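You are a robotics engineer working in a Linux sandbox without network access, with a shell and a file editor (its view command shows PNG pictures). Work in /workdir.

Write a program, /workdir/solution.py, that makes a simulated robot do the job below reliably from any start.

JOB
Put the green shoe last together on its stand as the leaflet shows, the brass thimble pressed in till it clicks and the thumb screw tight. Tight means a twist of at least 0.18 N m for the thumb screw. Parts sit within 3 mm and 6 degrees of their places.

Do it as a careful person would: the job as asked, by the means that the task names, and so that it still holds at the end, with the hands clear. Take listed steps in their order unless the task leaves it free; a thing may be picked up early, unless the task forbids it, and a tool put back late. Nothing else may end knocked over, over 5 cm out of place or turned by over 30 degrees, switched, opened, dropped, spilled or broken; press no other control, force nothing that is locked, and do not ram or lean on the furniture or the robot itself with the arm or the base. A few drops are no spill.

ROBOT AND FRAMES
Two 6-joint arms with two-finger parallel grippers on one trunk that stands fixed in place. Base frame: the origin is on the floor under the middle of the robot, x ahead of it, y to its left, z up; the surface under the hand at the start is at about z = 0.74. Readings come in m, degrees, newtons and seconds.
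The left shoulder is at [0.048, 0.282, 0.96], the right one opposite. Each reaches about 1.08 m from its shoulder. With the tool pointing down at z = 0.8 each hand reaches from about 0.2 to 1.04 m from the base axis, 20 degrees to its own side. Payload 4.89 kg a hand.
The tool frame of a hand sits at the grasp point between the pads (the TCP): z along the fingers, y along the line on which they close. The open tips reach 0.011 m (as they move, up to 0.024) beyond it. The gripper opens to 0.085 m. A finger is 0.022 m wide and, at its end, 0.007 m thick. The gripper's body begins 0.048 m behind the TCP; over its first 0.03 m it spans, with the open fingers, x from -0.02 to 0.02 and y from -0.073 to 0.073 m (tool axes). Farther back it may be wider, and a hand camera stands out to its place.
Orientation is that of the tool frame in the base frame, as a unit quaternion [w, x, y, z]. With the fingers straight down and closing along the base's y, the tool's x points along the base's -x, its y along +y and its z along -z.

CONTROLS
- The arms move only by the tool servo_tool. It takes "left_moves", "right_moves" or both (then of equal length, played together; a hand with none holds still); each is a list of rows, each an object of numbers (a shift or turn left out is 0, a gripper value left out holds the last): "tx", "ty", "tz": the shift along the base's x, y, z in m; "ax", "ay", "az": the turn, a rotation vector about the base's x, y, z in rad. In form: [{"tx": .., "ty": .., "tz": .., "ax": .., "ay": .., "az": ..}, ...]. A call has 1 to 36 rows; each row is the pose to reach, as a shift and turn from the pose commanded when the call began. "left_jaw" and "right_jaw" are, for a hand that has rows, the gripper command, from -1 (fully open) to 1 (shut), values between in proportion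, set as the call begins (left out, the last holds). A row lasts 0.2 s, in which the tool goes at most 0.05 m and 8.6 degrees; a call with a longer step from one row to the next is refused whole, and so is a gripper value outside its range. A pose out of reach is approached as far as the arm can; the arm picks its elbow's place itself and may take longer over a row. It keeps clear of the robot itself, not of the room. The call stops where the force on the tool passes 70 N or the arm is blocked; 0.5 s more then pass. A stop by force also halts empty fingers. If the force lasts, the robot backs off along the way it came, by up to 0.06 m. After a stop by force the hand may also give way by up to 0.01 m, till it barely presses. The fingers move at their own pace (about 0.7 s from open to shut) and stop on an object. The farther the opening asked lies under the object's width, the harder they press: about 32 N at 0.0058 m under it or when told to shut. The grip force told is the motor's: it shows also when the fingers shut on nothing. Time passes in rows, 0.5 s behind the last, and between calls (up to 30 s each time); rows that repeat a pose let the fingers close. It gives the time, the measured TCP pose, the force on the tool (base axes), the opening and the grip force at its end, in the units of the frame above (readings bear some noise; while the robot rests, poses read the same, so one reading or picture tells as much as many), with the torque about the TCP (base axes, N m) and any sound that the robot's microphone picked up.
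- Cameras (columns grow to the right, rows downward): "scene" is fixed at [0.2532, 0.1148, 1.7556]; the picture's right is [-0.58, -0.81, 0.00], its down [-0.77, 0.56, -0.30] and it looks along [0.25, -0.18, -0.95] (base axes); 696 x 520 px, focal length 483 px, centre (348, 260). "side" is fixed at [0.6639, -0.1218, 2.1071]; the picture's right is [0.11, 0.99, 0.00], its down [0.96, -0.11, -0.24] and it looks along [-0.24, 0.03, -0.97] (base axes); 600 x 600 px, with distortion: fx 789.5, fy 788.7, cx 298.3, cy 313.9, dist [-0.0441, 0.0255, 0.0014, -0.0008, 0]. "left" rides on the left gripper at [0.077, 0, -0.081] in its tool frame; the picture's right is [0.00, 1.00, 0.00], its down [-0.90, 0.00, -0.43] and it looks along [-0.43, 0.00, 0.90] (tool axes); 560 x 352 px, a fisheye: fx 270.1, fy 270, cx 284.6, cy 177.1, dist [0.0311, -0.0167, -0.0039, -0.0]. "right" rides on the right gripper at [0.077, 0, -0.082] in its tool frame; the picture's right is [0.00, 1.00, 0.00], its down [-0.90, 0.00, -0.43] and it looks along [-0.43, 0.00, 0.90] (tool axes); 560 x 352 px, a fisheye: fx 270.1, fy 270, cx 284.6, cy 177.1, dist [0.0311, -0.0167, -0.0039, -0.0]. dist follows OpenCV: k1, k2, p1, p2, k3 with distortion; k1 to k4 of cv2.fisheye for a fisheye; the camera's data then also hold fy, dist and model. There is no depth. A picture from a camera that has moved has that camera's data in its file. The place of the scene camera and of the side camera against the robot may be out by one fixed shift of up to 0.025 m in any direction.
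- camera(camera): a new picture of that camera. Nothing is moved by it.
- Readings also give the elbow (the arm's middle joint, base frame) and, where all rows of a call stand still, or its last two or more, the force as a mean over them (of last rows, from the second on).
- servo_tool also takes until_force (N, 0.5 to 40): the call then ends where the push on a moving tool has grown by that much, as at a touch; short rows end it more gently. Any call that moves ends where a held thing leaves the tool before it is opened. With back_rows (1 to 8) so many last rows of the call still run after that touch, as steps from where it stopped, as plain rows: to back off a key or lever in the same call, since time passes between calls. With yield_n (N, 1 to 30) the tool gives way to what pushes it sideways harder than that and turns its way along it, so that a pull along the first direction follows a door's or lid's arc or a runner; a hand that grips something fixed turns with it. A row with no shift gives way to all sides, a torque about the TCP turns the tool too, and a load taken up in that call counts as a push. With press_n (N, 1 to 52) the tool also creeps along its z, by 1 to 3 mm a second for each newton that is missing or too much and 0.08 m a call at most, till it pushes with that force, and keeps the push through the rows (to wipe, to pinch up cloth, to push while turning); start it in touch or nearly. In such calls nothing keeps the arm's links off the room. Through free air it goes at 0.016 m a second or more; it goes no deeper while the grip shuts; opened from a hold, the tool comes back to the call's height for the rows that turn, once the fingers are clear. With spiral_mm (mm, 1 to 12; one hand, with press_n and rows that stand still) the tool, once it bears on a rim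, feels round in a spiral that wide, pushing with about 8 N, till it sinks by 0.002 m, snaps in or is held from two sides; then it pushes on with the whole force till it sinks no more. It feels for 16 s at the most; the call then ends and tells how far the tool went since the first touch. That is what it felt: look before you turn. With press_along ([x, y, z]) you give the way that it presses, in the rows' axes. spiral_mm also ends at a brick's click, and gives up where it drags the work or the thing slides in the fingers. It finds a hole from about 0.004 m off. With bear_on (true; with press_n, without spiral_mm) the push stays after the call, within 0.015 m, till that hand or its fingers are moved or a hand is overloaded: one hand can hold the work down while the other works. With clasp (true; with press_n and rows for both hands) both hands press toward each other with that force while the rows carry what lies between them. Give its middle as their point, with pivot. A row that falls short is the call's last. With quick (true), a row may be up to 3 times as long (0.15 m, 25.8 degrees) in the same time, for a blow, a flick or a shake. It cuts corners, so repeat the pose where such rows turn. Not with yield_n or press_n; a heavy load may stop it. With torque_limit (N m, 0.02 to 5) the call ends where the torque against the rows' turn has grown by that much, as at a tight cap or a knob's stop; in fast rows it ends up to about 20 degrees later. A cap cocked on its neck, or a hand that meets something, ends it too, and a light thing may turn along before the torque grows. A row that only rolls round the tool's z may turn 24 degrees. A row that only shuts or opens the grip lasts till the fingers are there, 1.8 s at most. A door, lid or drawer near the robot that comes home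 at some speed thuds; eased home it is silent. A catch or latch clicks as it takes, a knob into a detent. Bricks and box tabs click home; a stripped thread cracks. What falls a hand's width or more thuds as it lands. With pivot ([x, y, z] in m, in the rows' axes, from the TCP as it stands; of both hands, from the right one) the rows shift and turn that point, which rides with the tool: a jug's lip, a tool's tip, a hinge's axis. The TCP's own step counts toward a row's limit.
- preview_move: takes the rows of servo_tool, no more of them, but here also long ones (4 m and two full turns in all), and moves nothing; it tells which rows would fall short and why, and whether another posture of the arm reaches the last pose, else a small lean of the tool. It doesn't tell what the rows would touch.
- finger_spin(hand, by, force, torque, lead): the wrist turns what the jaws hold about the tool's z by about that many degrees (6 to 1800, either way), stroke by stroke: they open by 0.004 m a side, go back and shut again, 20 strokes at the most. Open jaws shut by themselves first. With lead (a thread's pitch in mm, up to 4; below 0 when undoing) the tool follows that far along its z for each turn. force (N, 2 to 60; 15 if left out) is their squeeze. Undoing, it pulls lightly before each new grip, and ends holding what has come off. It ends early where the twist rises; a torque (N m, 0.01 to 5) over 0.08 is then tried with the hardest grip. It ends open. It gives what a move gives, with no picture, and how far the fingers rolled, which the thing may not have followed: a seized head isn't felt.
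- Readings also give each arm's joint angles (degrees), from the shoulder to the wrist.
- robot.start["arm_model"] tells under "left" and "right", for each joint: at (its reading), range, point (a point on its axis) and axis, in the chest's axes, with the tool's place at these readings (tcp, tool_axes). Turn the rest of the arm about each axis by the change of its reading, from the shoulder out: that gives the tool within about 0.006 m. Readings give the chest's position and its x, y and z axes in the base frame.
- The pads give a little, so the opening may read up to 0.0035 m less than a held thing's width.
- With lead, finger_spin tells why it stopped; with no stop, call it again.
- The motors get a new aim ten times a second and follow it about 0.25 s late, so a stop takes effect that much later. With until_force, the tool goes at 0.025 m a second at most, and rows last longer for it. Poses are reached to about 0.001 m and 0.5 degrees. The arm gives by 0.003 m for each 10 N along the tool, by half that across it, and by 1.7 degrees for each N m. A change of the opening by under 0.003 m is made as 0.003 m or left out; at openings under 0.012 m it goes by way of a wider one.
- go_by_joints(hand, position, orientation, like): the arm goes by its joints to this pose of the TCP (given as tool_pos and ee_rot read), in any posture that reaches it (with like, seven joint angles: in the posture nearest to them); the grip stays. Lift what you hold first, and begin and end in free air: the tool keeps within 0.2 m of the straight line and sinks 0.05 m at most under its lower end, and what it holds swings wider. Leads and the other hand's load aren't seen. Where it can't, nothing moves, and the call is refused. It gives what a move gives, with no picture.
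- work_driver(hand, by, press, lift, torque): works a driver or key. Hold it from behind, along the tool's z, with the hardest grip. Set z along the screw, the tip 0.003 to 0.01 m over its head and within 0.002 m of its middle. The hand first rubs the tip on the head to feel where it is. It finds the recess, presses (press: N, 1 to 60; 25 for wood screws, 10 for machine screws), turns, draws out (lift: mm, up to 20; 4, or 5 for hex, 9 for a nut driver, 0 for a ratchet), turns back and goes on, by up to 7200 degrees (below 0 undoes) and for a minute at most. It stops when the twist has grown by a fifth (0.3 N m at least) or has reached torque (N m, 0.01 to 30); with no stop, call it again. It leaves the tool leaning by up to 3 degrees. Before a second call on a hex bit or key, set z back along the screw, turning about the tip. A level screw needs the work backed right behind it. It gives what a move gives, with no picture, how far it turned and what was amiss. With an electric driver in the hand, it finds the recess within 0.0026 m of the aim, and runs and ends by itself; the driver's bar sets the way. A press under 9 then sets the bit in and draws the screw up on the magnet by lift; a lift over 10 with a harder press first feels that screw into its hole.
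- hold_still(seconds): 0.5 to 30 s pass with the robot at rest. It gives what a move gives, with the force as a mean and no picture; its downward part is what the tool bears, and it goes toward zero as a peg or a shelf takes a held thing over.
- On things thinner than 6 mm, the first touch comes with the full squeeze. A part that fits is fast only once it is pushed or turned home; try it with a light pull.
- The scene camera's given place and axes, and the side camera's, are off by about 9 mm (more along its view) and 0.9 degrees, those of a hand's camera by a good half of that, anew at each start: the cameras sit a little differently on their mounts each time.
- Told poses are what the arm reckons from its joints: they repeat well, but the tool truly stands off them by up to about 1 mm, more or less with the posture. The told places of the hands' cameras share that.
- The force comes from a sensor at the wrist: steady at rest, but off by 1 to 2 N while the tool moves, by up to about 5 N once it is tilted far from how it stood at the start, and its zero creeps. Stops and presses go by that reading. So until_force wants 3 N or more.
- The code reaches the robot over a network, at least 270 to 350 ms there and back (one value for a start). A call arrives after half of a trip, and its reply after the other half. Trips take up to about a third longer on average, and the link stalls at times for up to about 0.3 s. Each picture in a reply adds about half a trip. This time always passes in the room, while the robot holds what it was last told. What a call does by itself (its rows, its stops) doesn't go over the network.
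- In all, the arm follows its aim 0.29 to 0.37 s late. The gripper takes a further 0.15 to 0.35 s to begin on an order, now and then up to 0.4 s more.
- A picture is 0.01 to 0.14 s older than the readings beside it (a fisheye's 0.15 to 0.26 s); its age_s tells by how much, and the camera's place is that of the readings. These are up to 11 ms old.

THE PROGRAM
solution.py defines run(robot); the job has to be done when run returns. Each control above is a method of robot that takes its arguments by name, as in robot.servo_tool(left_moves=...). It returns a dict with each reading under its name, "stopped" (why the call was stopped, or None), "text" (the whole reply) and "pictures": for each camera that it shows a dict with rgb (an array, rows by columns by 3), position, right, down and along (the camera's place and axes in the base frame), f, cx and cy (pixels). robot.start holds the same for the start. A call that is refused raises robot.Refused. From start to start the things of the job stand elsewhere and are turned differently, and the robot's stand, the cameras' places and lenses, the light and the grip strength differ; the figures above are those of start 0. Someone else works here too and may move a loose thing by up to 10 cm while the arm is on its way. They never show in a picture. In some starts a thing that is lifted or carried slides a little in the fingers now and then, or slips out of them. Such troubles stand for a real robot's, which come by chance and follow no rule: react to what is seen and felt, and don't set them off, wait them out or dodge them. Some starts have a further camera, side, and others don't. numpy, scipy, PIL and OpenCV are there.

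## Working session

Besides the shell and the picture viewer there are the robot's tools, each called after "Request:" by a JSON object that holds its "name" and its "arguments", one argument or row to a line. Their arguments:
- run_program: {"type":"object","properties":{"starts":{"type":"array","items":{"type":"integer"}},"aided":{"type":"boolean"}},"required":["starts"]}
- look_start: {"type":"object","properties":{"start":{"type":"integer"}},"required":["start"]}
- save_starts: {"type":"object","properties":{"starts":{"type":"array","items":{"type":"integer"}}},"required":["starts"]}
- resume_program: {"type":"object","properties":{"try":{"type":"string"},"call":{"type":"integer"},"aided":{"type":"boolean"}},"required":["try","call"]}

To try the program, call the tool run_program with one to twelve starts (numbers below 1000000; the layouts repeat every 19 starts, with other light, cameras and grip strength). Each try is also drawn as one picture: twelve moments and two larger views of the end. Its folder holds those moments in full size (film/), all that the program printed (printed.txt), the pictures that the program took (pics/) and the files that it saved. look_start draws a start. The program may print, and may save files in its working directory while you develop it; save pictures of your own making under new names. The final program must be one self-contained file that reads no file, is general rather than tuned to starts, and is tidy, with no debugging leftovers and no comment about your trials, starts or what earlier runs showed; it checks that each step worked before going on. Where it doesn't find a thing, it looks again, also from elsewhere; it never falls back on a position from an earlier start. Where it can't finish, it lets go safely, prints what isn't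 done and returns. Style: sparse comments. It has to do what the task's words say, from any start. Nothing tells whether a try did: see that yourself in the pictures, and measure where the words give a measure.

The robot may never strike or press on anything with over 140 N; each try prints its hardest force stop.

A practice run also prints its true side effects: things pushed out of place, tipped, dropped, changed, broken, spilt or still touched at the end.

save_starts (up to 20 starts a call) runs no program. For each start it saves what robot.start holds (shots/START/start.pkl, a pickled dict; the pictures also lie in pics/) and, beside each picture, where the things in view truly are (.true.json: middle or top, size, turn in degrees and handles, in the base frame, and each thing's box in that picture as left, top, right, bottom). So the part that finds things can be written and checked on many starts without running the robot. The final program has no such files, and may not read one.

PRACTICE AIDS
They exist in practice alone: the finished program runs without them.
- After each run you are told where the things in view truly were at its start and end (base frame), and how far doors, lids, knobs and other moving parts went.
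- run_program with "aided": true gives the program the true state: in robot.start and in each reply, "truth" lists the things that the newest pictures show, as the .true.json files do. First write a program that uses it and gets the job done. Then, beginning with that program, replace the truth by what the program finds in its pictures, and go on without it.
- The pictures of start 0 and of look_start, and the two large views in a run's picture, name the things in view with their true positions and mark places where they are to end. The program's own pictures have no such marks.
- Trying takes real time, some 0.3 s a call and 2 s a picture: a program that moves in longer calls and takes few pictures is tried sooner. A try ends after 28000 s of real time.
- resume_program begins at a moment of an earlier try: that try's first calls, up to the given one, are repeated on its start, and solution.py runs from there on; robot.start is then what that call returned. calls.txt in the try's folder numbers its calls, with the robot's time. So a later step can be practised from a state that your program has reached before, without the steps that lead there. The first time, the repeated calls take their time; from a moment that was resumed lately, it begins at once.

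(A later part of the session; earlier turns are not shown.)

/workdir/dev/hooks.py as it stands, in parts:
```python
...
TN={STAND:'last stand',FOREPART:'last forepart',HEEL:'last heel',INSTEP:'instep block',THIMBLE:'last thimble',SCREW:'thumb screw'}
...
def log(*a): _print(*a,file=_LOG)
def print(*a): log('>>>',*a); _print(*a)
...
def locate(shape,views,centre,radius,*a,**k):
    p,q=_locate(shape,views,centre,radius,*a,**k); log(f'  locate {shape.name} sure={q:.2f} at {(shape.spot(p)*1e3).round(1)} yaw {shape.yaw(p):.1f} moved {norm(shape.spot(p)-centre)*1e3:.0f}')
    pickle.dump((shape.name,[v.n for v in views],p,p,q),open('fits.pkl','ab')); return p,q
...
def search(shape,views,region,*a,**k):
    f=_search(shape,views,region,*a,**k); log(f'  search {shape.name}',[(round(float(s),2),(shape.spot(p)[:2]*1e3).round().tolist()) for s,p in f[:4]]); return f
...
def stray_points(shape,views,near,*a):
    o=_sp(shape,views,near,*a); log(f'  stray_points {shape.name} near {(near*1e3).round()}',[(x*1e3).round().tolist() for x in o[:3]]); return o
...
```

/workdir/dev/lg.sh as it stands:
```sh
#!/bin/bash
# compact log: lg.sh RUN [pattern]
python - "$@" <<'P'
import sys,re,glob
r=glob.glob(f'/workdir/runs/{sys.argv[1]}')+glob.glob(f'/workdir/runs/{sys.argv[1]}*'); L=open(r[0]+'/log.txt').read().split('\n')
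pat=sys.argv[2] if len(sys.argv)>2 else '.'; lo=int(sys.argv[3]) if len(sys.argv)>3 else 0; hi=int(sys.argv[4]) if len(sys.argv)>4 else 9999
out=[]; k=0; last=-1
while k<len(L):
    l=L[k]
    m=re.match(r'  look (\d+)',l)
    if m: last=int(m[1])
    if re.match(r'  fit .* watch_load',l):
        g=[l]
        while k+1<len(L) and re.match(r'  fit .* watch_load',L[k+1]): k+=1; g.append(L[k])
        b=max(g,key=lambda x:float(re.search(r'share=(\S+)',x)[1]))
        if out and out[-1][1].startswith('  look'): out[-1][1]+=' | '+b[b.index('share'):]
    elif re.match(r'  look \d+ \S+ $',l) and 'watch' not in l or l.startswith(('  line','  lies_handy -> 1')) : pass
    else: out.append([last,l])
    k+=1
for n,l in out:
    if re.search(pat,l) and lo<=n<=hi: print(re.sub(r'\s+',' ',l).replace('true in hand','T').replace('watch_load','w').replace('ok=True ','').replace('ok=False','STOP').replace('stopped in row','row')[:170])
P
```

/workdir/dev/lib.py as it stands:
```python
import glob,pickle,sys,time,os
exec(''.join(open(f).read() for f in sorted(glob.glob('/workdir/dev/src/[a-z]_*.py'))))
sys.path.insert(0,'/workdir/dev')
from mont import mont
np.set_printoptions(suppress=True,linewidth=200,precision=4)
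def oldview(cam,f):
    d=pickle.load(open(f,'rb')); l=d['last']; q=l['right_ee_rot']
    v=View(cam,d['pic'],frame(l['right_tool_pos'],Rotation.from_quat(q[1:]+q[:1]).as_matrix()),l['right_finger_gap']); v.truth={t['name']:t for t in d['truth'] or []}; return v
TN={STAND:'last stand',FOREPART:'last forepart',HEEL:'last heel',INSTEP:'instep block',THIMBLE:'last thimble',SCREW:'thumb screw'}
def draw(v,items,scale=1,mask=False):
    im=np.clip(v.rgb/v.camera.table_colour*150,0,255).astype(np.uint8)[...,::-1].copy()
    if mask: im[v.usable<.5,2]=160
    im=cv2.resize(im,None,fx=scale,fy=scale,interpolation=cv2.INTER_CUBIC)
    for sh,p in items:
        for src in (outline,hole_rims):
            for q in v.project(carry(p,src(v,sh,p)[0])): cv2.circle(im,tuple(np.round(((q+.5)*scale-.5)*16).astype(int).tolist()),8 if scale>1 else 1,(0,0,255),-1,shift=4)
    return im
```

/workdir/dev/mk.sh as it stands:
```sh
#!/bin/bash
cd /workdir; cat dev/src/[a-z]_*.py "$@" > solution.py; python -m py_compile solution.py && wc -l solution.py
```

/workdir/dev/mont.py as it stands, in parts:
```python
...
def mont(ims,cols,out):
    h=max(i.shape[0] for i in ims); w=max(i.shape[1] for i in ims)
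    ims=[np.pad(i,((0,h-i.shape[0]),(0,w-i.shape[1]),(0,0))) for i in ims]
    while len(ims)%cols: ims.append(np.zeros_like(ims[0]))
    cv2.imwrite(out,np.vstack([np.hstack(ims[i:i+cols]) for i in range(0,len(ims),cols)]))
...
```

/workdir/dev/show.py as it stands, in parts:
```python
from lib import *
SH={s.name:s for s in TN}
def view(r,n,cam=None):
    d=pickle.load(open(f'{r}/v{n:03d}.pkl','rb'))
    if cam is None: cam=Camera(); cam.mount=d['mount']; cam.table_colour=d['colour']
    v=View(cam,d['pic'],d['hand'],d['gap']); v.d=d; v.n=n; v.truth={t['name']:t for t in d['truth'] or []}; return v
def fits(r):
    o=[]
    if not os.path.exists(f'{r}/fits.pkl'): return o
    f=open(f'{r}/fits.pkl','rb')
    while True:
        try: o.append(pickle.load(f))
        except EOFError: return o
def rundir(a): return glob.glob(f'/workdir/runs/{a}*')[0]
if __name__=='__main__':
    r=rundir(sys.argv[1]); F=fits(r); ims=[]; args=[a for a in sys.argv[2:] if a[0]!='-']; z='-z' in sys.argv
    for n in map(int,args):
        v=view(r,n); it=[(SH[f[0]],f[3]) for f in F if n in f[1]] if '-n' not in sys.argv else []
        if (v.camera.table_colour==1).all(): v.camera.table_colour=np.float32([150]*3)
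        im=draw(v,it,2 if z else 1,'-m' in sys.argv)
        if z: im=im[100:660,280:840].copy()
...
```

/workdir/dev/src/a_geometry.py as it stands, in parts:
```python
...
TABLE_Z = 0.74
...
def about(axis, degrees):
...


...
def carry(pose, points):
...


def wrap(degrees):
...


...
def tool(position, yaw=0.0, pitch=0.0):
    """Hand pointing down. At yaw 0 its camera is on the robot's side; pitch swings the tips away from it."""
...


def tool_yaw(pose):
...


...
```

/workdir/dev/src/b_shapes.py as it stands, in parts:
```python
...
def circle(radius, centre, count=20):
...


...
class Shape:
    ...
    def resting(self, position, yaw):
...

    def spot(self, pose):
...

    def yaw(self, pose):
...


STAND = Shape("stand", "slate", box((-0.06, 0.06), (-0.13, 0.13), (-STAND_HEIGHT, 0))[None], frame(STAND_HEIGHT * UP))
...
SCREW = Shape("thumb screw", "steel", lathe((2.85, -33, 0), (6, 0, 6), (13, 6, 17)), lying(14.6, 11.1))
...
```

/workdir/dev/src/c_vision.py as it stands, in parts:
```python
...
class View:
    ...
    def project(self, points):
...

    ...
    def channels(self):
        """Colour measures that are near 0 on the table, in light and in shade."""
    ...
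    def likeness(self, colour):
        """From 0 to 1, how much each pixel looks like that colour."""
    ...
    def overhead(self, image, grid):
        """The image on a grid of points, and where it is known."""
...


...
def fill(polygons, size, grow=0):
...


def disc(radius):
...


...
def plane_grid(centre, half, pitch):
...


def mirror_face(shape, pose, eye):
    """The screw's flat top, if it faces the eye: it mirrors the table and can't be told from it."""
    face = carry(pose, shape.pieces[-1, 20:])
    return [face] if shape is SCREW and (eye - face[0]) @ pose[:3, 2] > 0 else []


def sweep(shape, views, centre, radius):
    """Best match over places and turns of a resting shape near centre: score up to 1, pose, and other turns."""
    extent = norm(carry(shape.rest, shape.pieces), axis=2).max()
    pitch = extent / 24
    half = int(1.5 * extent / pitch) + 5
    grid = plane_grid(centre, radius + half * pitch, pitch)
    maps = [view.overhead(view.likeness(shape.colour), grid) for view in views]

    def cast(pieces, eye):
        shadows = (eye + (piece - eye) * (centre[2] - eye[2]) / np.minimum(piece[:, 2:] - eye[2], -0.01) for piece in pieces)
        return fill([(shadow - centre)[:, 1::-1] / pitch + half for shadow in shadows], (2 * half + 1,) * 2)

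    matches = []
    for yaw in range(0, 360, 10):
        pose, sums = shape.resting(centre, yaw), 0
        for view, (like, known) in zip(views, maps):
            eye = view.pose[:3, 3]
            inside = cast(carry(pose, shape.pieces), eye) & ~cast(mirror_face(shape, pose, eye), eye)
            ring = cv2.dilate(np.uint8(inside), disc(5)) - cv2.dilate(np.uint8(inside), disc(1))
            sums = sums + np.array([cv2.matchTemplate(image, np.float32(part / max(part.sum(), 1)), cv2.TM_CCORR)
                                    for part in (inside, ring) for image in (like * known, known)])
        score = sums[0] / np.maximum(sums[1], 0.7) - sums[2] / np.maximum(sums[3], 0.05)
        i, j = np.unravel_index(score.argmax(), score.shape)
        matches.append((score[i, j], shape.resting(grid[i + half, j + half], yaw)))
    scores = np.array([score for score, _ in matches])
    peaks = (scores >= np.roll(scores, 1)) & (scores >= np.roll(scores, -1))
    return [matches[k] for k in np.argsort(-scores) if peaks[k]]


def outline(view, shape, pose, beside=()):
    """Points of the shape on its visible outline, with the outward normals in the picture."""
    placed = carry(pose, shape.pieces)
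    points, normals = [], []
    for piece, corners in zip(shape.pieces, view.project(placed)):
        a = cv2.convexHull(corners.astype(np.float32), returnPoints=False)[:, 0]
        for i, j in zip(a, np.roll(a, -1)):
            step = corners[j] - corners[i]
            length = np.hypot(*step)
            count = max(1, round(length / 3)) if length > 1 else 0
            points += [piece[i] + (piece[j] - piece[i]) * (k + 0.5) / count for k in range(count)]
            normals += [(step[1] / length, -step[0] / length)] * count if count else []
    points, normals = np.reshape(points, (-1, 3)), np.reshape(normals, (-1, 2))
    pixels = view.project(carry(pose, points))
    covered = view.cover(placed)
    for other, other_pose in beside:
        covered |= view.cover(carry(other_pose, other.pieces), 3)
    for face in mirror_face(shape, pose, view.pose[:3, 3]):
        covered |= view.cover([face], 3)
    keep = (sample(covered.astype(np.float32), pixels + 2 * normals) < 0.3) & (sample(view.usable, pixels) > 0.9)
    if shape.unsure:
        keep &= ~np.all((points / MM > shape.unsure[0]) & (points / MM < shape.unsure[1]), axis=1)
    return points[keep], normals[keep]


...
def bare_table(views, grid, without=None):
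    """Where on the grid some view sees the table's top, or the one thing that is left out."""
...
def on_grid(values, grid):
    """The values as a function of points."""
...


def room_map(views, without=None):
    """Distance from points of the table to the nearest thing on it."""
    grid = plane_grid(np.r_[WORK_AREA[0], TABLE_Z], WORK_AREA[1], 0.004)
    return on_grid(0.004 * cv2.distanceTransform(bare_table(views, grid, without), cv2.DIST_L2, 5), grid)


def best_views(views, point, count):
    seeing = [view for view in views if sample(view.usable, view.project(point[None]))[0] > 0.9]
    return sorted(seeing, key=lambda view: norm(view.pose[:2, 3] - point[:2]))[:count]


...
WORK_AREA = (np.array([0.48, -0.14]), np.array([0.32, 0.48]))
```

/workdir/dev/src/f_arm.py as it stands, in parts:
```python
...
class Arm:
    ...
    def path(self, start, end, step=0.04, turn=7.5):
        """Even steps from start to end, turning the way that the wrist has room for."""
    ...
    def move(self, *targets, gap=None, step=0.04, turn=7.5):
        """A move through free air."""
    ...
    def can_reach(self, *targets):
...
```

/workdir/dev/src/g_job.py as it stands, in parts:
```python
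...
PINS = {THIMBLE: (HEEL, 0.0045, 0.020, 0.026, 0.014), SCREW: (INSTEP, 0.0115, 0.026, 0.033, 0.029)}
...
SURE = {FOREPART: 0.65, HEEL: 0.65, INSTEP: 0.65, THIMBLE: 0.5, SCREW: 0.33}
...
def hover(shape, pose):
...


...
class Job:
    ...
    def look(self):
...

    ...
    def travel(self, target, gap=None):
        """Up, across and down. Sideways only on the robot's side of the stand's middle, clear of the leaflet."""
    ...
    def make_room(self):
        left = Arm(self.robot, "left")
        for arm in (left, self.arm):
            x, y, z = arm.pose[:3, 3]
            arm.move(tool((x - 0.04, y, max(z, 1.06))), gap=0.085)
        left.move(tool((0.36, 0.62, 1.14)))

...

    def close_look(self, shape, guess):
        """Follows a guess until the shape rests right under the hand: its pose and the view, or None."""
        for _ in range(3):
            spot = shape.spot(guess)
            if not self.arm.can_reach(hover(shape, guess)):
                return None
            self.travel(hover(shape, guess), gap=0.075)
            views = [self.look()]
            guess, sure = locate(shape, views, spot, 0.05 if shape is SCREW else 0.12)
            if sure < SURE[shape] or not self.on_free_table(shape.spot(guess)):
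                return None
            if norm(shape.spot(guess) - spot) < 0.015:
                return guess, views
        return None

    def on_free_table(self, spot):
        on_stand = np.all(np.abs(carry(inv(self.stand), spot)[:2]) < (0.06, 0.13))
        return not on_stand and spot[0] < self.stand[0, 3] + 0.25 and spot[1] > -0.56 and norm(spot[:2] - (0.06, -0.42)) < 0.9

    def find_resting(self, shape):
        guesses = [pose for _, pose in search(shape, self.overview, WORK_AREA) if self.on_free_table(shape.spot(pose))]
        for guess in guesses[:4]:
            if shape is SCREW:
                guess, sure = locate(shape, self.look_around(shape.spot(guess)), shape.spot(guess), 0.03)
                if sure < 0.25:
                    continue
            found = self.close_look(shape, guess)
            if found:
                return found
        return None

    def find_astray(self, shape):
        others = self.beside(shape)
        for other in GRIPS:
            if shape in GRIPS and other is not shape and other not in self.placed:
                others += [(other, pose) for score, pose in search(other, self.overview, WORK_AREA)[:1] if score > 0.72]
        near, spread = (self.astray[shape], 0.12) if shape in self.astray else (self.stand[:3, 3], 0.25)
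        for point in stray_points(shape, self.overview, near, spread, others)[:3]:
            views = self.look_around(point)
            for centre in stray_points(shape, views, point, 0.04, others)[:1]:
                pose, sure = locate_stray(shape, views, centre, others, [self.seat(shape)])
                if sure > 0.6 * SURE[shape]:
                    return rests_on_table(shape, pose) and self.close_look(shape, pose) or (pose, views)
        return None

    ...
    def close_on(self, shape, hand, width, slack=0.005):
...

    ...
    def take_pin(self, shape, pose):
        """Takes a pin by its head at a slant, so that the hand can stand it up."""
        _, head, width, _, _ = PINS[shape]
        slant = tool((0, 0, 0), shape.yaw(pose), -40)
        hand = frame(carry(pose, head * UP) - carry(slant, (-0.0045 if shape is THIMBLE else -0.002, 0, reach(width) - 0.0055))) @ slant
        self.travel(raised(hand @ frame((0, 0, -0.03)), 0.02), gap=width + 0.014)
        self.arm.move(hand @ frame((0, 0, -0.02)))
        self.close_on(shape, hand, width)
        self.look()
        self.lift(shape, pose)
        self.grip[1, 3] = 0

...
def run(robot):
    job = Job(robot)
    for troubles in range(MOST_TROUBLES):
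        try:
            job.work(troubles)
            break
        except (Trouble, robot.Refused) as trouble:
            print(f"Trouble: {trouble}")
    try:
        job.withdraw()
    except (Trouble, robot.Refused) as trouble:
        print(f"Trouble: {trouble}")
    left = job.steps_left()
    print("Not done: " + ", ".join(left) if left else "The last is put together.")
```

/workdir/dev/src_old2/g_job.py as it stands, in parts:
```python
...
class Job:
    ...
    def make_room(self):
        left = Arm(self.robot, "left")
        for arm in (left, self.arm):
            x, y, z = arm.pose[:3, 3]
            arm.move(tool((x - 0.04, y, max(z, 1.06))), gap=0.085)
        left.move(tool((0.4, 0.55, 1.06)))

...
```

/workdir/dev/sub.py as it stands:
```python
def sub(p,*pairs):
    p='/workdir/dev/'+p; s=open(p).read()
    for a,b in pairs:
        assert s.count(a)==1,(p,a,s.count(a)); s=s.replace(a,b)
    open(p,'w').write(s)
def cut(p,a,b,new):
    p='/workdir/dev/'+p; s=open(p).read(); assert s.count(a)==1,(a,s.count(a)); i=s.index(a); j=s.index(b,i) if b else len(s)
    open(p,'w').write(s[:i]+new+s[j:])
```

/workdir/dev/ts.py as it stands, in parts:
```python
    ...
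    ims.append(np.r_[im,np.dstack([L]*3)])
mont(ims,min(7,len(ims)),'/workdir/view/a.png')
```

```bash
cd /workdir/dev; tail -4 ../runs/020_start48/log.txt; cat > tsc.py <<'E'
from show import *
def load(r):
    n=len(glob.glob(r+'/v*.pkl')); last=view(r,n-1); V=[view(r,k,last.camera) for k in range(n)]
    ov=[v for v in V if v.d['who'].startswith('survey')][-6:]; ar=[v for v in V if v.d['who'].startswith('look_around')]; ho=[v for v in V if v.d['who']=='']
    t=[v.truth['thumb screw'] for v in V if 'thumb screw' in v.truth]
    return ov,ar,ho,t[0],t[-1],last.d['stand']
def err(p,t): return f"{norm(SCREW.spot(p)[:2]-t['centre'][:2])*1e3:.0f}mm {wrap(SCREW.yaw(p)-t['yaw']):.0f}°"
if __name__=='__main__':
  for r in sorted(glob.glob(f'/workdir/runs/{sys.argv[1]}*')):
    ov,ar,ho,t0,t,stand=load(r); s=search(SCREW,ov,WORK_AREA); p=np.r_[t['centre'][:2],TABLE_Z]
    o=f"{r[-7:]} search "+' '.join(f"{'*' if norm(SCREW.spot(q)[:2]-t0['centre'][:2])<0.02 else ''}{sc:.2f}" for sc,q in s[:4])
    q,sure=locate(SCREW,ar,p+(0.005,0.005,0),0.03); o+=f" | around{len(ar)} {sure:.2f} {err(q,t)}"
    for v in ho: q,sure=locate(SCREW,[v],np.r_[v.hand[:2,3],TABLE_Z],0.05); o+=f" | {sure:.2f} {err(q,t)}"
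    print(o)
E
python tsc.py 020
```

```text
0.24 ...XXXXX
0.27 ...XXXXX
0.3 ...XXXXX
0.34 ....XXX.
start38 search *0.50 0.20 0.18 0.16 | around5 0.38 1mm -180° | 0.49 1mm 179° | 0.40 0mm 177°
start39 search *0.48 0.36 0.16 0.13 | around5 0.35 1mm 133° | 0.20 25mm -7° | 0.47 1mm 131°
start40 search *0.53 0.25 0.18 0.12 | around5 0.55 0mm -115° | 0.56 0mm -115° | 0.73 1mm -115°
start41 search *0.43 0.36 0.27 0.22 | around5 0.46 1mm -133° | 0.62 1mm -133° | 0.53 1mm -133°
start42 search *0.33 0.16 0.11 0.10 | around5 0.59 1mm -132° | 0.49 1mm -131° | 0.68 0mm -132°
start43 search *0.49 0.21 0.16 0.14 | around5 0.44 1mm -112° | 0.27 28mm 22° | 0.60 1mm -113°
start44 search *0.42 0.17 0.16 0.15 | around5 0.47 0mm 125° | 0.55 0mm 124° | 0.68 1mm 126°
start45 search *0.53 0.22 0.18 0.12 | around5 0.43 1mm 155° | 0.36 1mm 150° | 0.50 2mm 152°
start46 search *0.44 0.19 0.16 0.14 | around5 0.46 2mm -172° | 0.66 1mm -175° | 0.67 1mm -174°
start47 search *0.50 0.41 0.23 0.17 | around5 0.43 1mm 132° | 0.39 1mm 130° | 0.39 1mm 135°
start48 search *0.45 0.21 0.18 0.14 | around5 0.52 1mm -115° | 0.55 1mm -117° | 0.49 1mm -114°
start49 search *0.57 0.40 0.20 0.18 | around5 0.58 1mm 96° | 0.74 1mm 97° | 0.66 1mm 97°
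```

```bash
cd /workdir/dev; python - <<'P'
from sub import *
sub('src/g_job.py',("left.move(tool((0.36, 0.62, 1.14)))","left.move(tool((0.4, 0.55, 1.06)))"))
from tsc import *
ims=[]
for s in (39,43,45,47,38,49):
    ov,ar,ho,t0,t,stand=load(f'/workdir/runs/020_start{s}'); p,_=locate(SCREW,ar,np.r_[t['centre'][:2],TABLE_Z],0.03)
    v=ho[0]; c=v.project(carry(p,SCREW.middle)).astype(int); x,y=np.clip(c[0]-60,0,440),np.clip(c[1]-60,0,232)
    im=draw(v,[],2)[2*y:2*y+240,2*x:2*x+240].copy(); cv2.putText(im,str(s),(3,14),0,0.5,(0,255,255),1)
    def g(a): return np.dstack([cv2.resize(np.uint8(255*a.clip(0,1)),None,fx=2,fy=2)[2*y:2*y+240,2*x:2*x+240]]*3)
    ims.append(np.r_[im,g(v.likeness('steel')),g(v.channels['steel']/0.1)])
mont(ims,6,'/workdir/view/a.png')
P
```

```text
(no output)
```

View /workdir/view/a.png

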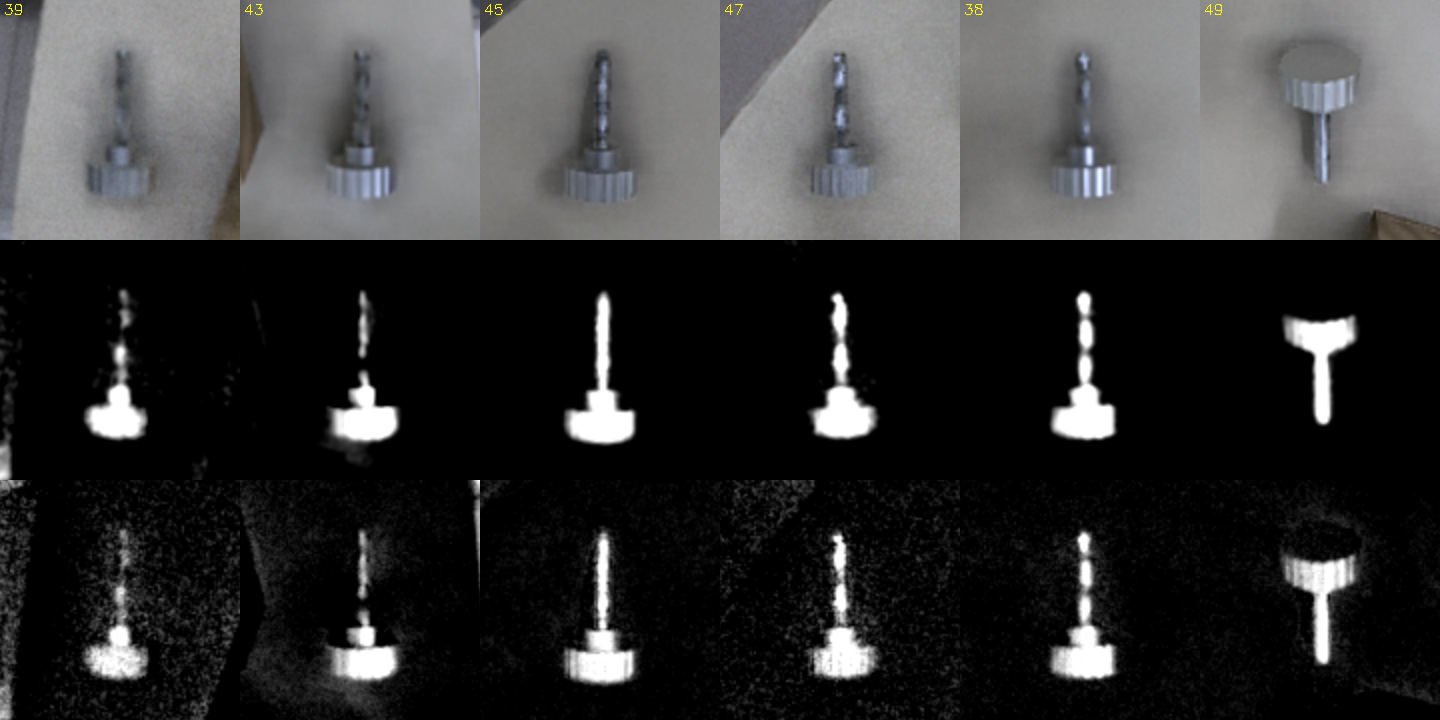

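```bash
cd /workdir/dev; python - <<'P'
from sub import *
cut('src/c_vision.py','def mirror_face(','def outline(','''def mirror_face(shape, pose, eye):
    """The flat face of the screw's head that the eye sees, and what stands before it. It looks like the table."""
    if shape is not SCREW:
        return [], []
    *shaft, head = carry(pose, shape.pieces)
    return ([head[20:]], []) if (eye - head[10]) @ pose[:3, 2] > 0 else ([head[:20]], shaft)


def sweep(shape, views, centre, radius):
    """Poses of a resting shape near centre, each with its overlap with the shape's colour, best first."""
    extent = norm(carry(shape.rest, shape.pieces), axis=2).max()
    pitch = extent / 24
    margin = round(0.018 / pitch) + 1
    half = 36 + margin
    grid = plane_grid(centre, radius + half * pitch, pitch)
    maps = [view.overhead(view.likeness(shape.colour), grid) for view in views]

    def cast(pieces, eye):
        shadows = (eye + (piece - eye) * (centre[2] - eye[2]) / np.minimum(piece[:, 2:] - eye[2], -0.01) for piece in pieces)
        return fill([(shadow - centre)[:, 1::-1] / pitch + half for shadow in shadows], (2 * half + 1,) * 2)

    def total(image, mask):
        return cv2.matchTemplate(image, np.float32(mask), cv2.TM_CCORR)

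    matches = []
    for yaw in range(0, 360, 10):
        pose, shared, either = shape.resting(centre, yaw), 0, 1
        for view, (like, known) in zip(views, maps):
            eye = view.pose[:3, 3]
            face, front = mirror_face(shape, pose, eye)
            inside = cast(carry(pose, shape.pieces), eye) & ~cast(face, eye) | cast(front, eye)
            ring = cv2.dilate(np.uint8(inside), disc(margin)) - cv2.dilate(np.uint8(inside), disc(1))
            shared += total(like * known, inside)
            either += np.maximum(total(known, inside), 0.7 * inside.sum()) + total(like * known, ring)
        score = shared / either
        i, j = np.unravel_index(score.argmax(), score.shape)
        matches.append((score[i, j], shape.resting(grid[i + half, j + half], yaw)))
    scores = np.array([score for score, _ in matches])
    peaks = (scores >= np.roll(scores, 1)) & (scores >= np.roll(scores, -1))
    return [matches[k] for k in np.argsort(-scores) if peaks[k]]


''')
sub('src/c_vision.py',("for face in mirror_face(shape, pose, view.pose[:3, 3]):","for face in mirror_face(shape, pose, view.pose[:3, 3])[0]:"))
sub('tsc.py',("""f"{norm(SCREW.spot(p)[:2]-t['centre'][:2])*1e3:.0f}mm {wrap(SCREW.yaw(p)-t['yaw']):.0f}°\"""","""f"{norm(SCREW.spot(p)[:2]-t['centre'][:2])*1e3:.0f}mm {SCREW.yaw(p):.0f}°\""""))
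P
time python tsc.py 020
```

```text
start38 search *0.49 0.19 0.19 0.17 | around5 0.41 1mm 0° | 0.58 1mm -0° | 0.48 1mm 1°
start39 search *0.46 0.21 0.17 0.14 | around5 0.35 1mm -78° | 0.45 1mm -82° | 0.54 1mm -81°
start40 search *0.53 0.25 0.18 0.12 | around5 0.55 0mm 147° | 0.56 0mm 147° | 0.73 1mm 147°
start41 search *0.45 0.28 0.26 0.23 | around5 0.47 1mm -151° | 0.62 1mm -151° | 0.53 1mm -151°
start42 search *0.25 0.16 0.11 0.11 | around5 0.59 1mm 82° | 0.53 1mm 83° | 0.68 0mm 82°
start43 search *0.47 0.20 0.15 0.11 | around5 0.44 1mm 81° | 0.49 1mm 75° | 0.60 1mm 80°
start44 search *0.39 0.17 0.16 0.15 | around5 0.49 0mm -134° | 0.55 0mm -135° | 0.68 1mm -133°
start45 search *0.52 0.25 0.18 0.15 | around5 0.45 2mm -39° | 0.41 1mm -43° | 0.58 2mm -42°
start46 search *0.43 0.18 0.16 0.15 | around5 0.46 2mm 145° | 0.66 1mm 142° | 0.66 1mm 143°
start47 search *0.50 0.31 0.29 0.17 | around5 0.48 2mm -50° | 0.49 1mm -52° | 0.46 1mm -47°
start48 search *0.39 0.21 0.18 0.15 | around5 0.50 2mm 61° | 0.56 1mm 59° | 0.55 1mm 62°
start49 search *0.59 0.29 0.21 0.18 | around5 0.58 1mm -162° | 0.74 1mm -161° | 0.66 1mm -161°
real	0m54.872s
user	0m54.895s
sys	0m0.123s
```

```bash
cd /workdir/dev; cat > tloc.py <<'E'
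from show import *
from collections import defaultdict
out=defaultdict(list)
for r in sorted(sum((glob.glob(f'/workdir/runs/{a}*') for a in sys.argv[1:]),[])):
    for name,ns,p0,p,q in fits(r):
        if not np.array_equal(p0,p): continue
        v=view(r,ns[-1]); w=v.d['who']
        if not (w.startswith('close_look') or w.startswith('look_around<find_rest')): continue
        sh=SH[name]; V=[view(r,n,v.camera) for n in ns]; t=v.truth.get(TN[sh])
        c=np.r_[v.hand[:2,3],TABLE_Z] if len(V)==1 else sh.spot(p)
        p2,q2=locate(sh,V,c,0.03 if len(V)>1 else 0.05 if sh is SCREW else 0.12)
        ok=t and norm(sh.spot(p2)[:2]-t['centre'][:2])<0.006
        out[name,'true' if ok else 'FALSE',len(V)>1].append(f'{q:.2f}>{q2:.2f}'+('' if ok else f'({r[-10:]}:{ns[-1]})'))
for k in sorted(out): print(k,' '.join(out[k]))
E
time python tloc.py 017 018
```

```text
('forepart', 'true', False) 0.93>0.93 0.91>0.91 0.91>0.91 0.94>0.93 0.91>0.91 0.92>0.91 0.90>0.90 0.91>0.91 0.94>0.94 0.92>0.92
('heel', 'true', False) 0.95>0.95 0.95>0.96 0.96>0.95 0.94>0.93 0.92>0.92 0.93>0.93 0.89>0.89 0.96>0.96 0.94>0.93
('instep block', 'true', False) 0.91>0.92 0.92>0.91 0.92>0.92 0.94>0.94 0.92>0.93 0.92>0.93 0.92>0.92 0.92>0.93 0.93>0.93 0.94>0.94
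('thimble', 'true', False) 0.79>0.79 0.56>0.55 0.69>0.69 0.73>0.74 0.86>0.85 0.62>0.61 0.81>0.79 0.68>0.67 0.78>0.79 0.74>0.75 0.78>0.79
('thumb screw', 'FALSE', False) 0.38>0.37(018_start3:70) 0.32>0.32(018_start3:71) 0.22>0.23(018_start4:77)
('thumb screw', 'FALSE', True) 0.38>0.42(018_start3:69)
('thumb screw', 'true', False) 0.35>0.41 0.64>0.61 0.37>0.38 0.41>0.65 0.53>0.53 0.68>0.68 0.53>0.56 0.44>0.40 0.67>0.62 0.62>0.61 0.46>0.48
('thumb screw', 'true', True) 0.32>0.34 0.44>0.44 0.54>0.58 0.47>0.51
real	0m14.692s
user	0m14.593s
sys	0m0.247s
```

```bash
cd /workdir/dev; python show.py 018_start3 68 69 70 && cp ../view/a.png ../view/b.png; python show.py 018_start4 76 77 -n; python - <<'P'
import cv2,numpy as np
a=cv2.imread('/workdir/view/a.png'); b=cv2.imread('/workdir/view/b.png'); w=max(a.shape[1],b.shape[1])
cv2.imwrite('/workdir/view/a.png',np.r_[b,np.pad(a,((0,0),(0,w-a.shape[1]),(0,0)))])
P
./lg.sh 018_start3 'locate thumb|search thumb'
```

```text
 search thumb screw [(0.4, [738.0, 276.0]), (0.36, [742.0, -103.0]), (0.32, [667.0, 2.0]), (0.26, [736.0, 338.0])]
 locate thumb screw sure=0.38 at [737.1 -90.6 740.2] yaw 98.5 moved 13
 locate thumb screw sure=0.38 at [ 739.8 -108.8 740.2] yaw 89.8 moved 18
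 locate thumb screw sure=0.32 at [ 739.6 -119.2 740.2] yaw -89.9 moved 10
 locate thumb screw sure=0.44 at [668.5 1.6 740.1] yaw -152.5 moved 2
 locate thumb screw sure=0.64 at [669.2 1.1 740.1] yaw -150.6 moved 1
 locate thumb screw sure=0.37 at [ 441.3 -384.2 740. ] yaw 85.4 moved 6
 locate thumb screw sure=0.41 at [ 436.7 -388.8 759.3] yaw 84.9 moved 13
 locate thumb screw sure=0.53 at [ 445. -367.7 740. ] yaw 166.0 moved 5
 locate thumb screw sure=0.68 at [ 440.8 -363.5 740. ] yaw 90.6 moved 7
```

View /workdir/view/a.png

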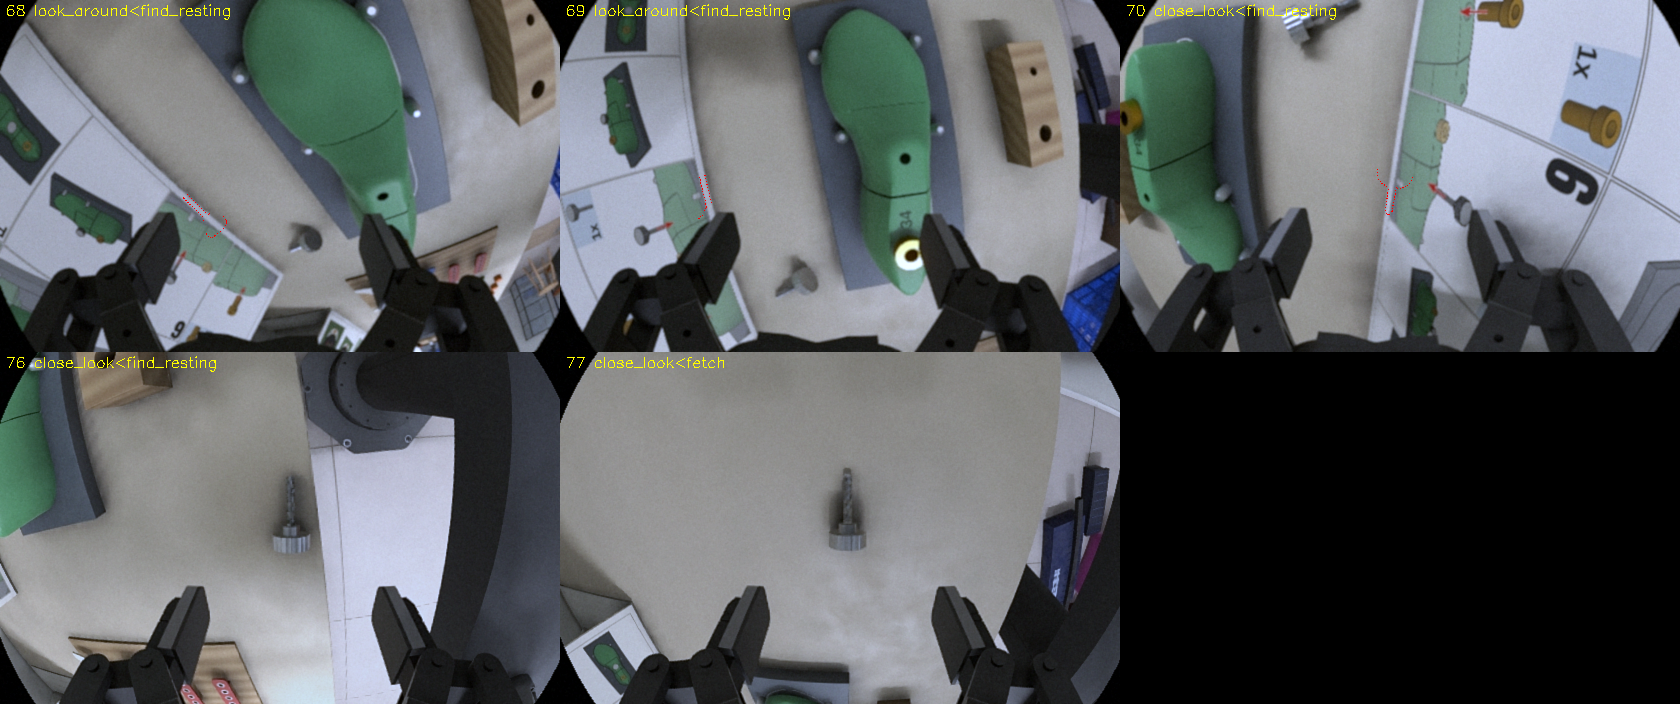

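```bash
cd /workdir/dev; python - <<'P'
from tsc import *
ims=[]
for r in sorted(glob.glob('/workdir/runs/020*'))[:11]+['/workdir/runs/018_start3']:
    if '020' in r: ov,ar,ho,t0,t,stand=load(r)
    else:
        v=view(r,69); ov=[view(r,k,v.camera) for k in v.d['overview']]
    grid=plane_grid(np.r_[WORK_AREA[0]+(0.05,0),TABLE_Z],WORK_AREA[1]+0.05,0.004)
    bare=bare_table(ov,grid)
    big=cv2.morphologyEx(1-cv2.morphologyEx(bare,cv2.MORPH_OPEN,disc(2)),cv2.MORPH_OPEN,disc(13))
    im=np.dstack([bare*200,bare*200,np.maximum(bare*200,big*160)]).astype(np.uint8)
    for sc,p in search(SCREW,ov,WORK_AREA)[:5]:
        i,j=((SCREW.spot(p)-grid[0,0])[:2]/0.004).round().astype(int); cv2.circle(im,(int(j),int(i)),2,(0,255,0) if sc>0.3 else (255,128,0),-1)
    ims.append(cv2.resize(im[::-1,::-1],None,fx=1.3,fy=1.3,interpolation=cv2.INTER_NEAREST))
mont(ims,4,'/workdir/view/a.png')
P
```

```text
(no output)
```

View /workdir/view/a.png

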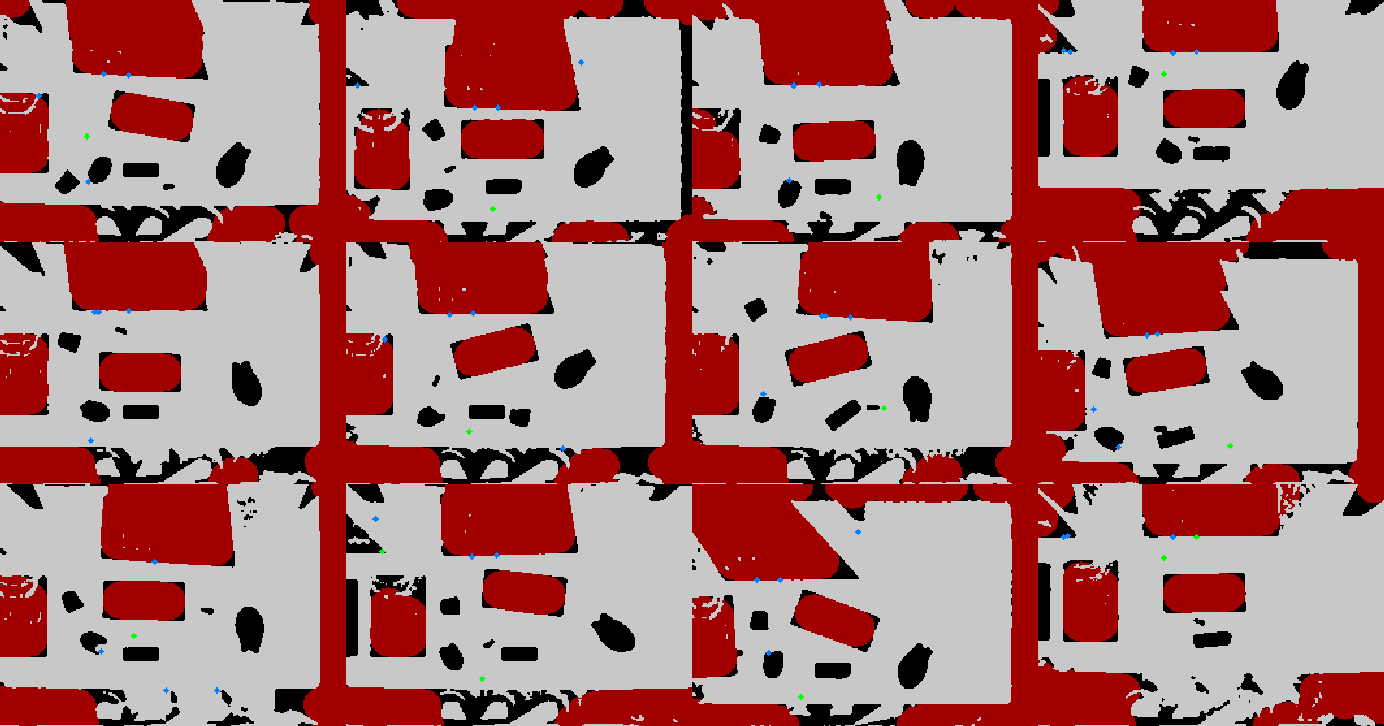

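```bash
cd /workdir/dev; python - <<'P'
from sub import *
cut('src/c_vision.py','def room_map(','def best_views(','''def room_map(views, without=None, bulk=0.0):
    """Distance from points of the table to the nearest thing on it that is at least bulk across."""
    grid = plane_grid(np.r_[WORK_AREA[0], TABLE_Z], WORK_AREA[1], 0.004)
    things = 1 - cv2.morphologyEx(bare_table(views, grid, without), cv2.MORPH_OPEN, disc(2))
    things = cv2.morphologyEx(things, cv2.MORPH_OPEN, disc(round(bulk / 0.008)))
    return on_grid(0.004 * cv2.distanceTransform(1 - things, cv2.DIST_L2, 5), grid)


''')
cut('src/g_job.py','    def close_look(','    def find_resting(','''    def close_look(self, shape, guess):
        """Follows a guess until the shape rests right under the hand: its pose and the views, or None."""
        for _ in range(3):
            spot, hand, views = shape.spot(guess), hover(shape, guess), []
            if not self.on_free_table(spot) or not self.arm.can_reach(hand):
                return None
            for turn in (np.copysign(60, tool_yaw(hand)), 0) if shape in PINS else (0,):
                self.travel(hand @ about("z", turn), gap=0.075)
                views.append(self.look())
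            guess, sure = locate(shape, views, spot, 0.05 if shape is SCREW else 0.12)
            if sure < SURE[shape]:
                return None
            if norm(shape.spot(guess) - spot) < 0.015:
                return guess, views
        return None

    def on_free_table(self, spot):
        """Whether a spot is clear of the large things, such as the stand and the leaflet."""
        return room_map(self.overview, bulk=0.104)(spot[None])[0] > 0.007

''')
P
grep -n "on_free_table" src/g_job.py; ./mk.sh dev/hooks.py
python - <<'P'
import sys; sys.path.insert(0,'/workdir/dev')
from tsc import *
for r in sorted(glob.glob('/workdir/runs/020*')):
    ov,ar,ho,t0,t,stand=load(r); R=room_map(ov,bulk=0.104); T={k:x for v in ov for k,x in v.truth.items()}
    print(r[-2:],'true',[round(float(R(np.array([T[n]['centre']]))[0])*1e3) for s,n in TN.items() if s is not STAND],[(round(float(sc),2),round(float(R(SCREW.spot(p)[None])[0]*1e3))) for sc,p in search(SCREW,ov,WORK_AREA)[:5]])
P
```

```text
162:            if not self.on_free_table(spot) or not self.arm.can_reach(hand):
174:    def on_free_table(self, spot):
179:        guesses = [pose for _, pose in search(shape, self.overview, WORK_AREA) if self.on_free_table(shape.spot(pose))]
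1442 solution.py
38 true [131, 122, 71, 145, 89] [(0.49, 89), (0.19, 0), (0.19, 80), (0.17, 3), (0.13, 2)]
39 true [162, 73, 85, 69, 156] [(0.46, 157), (0.21, 73), (0.17, 1), (0.14, 31), (0.13, 0)]
40 true [119, 96, 73, 119, 126] [(0.53, 125), (0.25, 76), (0.18, 0), (0.12, 3), (0.12, 6)]
41 true [137, 84, 90, 37, 63] [(0.45, 63), (0.28, 83), (0.26, 88), (0.23, 1), (0.18, 4)]
42 true [206, 81, 74, 63, 31] [(0.25, 30), (0.16, 0), (0.11, 7), (0.11, 8)]
43 true [135, 104, 158, 75, 121] [(0.47, 119), (0.2, 1), (0.15, 4), (0.11, 27), (0.1, 1)]
44 true [179, 82, 119, 127, 144] [(0.39, 144), (0.17, 1), (0.16, 3), (0.15, 75), (0.14, 4)]
45 true [181, 75, 57, 118, 102] [(0.52, 104), (0.25, 27), (0.18, 1), (0.15, 48), (0.12, 6)]
46 true [211, 95, 82, 69, 52] [(0.43, 53), (0.18, 255), (0.16, 218), (0.15, 0), (0.14, 111)]
47 true [174, 88, 76, 114, 146] [(0.5, 145), (0.31, 89), (0.29, 193), (0.17, 3), (0.14, 2)]
48 true [119, 117, 81, 4, 53] [(0.39, 53), (0.21, 100), (0.18, 0), (0.15, 93), (0.12, 0)]
49 true [139, 107, 68, 128, 117] [(0.59, 117), (0.29, 79), (0.21, 80), (0.18, 2), (0.13, 12)]
```

```bash
cd /workdir/dev; python - <<'P'
from sub import *
sub('src/g_job.py',
("if not self.on_free_table(spot) or not","if not self.on_free_table(shape, spot) or not"),
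('''    def on_free_table(self, spot):
        """Whether a spot is clear of the large things, such as the stand and the leaflet."""
        return room_map(self.overview, bulk=0.104)(spot[None])[0] > 0.007
''','''    def on_free_table(self, shape, spot):
        """Whether a spot is clear of the large things. The leaflet's white margin looks much like the screw."""
        return room_map(self.overview, bulk=0.104)(spot[None])[0] > (0.007 if shape is SCREW else 0.001)
'''),
("if self.on_free_table(shape.spot(pose))]","if self.on_free_table(shape, shape.spot(pose))]"),
("""        for point in stray_points(shape, self.overview, near, spread, others)[:3]:
""","""        points = [point for point in stray_points(shape, self.overview, near, spread, others)[:10]
                  if point[0] < self.stand[0, 3] + 0.08 or self.on_free_table(shape, point)]
        for point in points[:3]:
"""),
("""        self.close_on(shape, hand, width)
        self.look()
""","""        self.close_on(shape, hand, width)
"""))
P
./mk.sh dev/hooks.py; cat > st.py <<'E'
# summary of runs: st.py NNN
import sys,glob,re
for r in sorted(sum((glob.glob(f'/workdir/runs/{a}*') for a in sys.argv[1:]),[])):
    L=open(r+'/log.txt').read().split('\n'); last=-1; o=[]
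    for l in L:
        m=re.match(r'  look (\d+)',l)
        if m: last=m[1]
        if l.startswith('>>>'): o.append(f"[{last}] "+re.sub(r'the hand was stopped: stopped in row \d+ \(right hand\): ','',l[4:].replace('Trouble: ','')).replace('; the commanded pose is now the measured one','')[:70])
        if ' spiral' in l: o.append(f'[{last}] spiral:'+l.split()[1].split('<')[0])
    print(r.split('/')[-1],'; '.join(o)[:700])
E
```

```text
1443 solution.py
```

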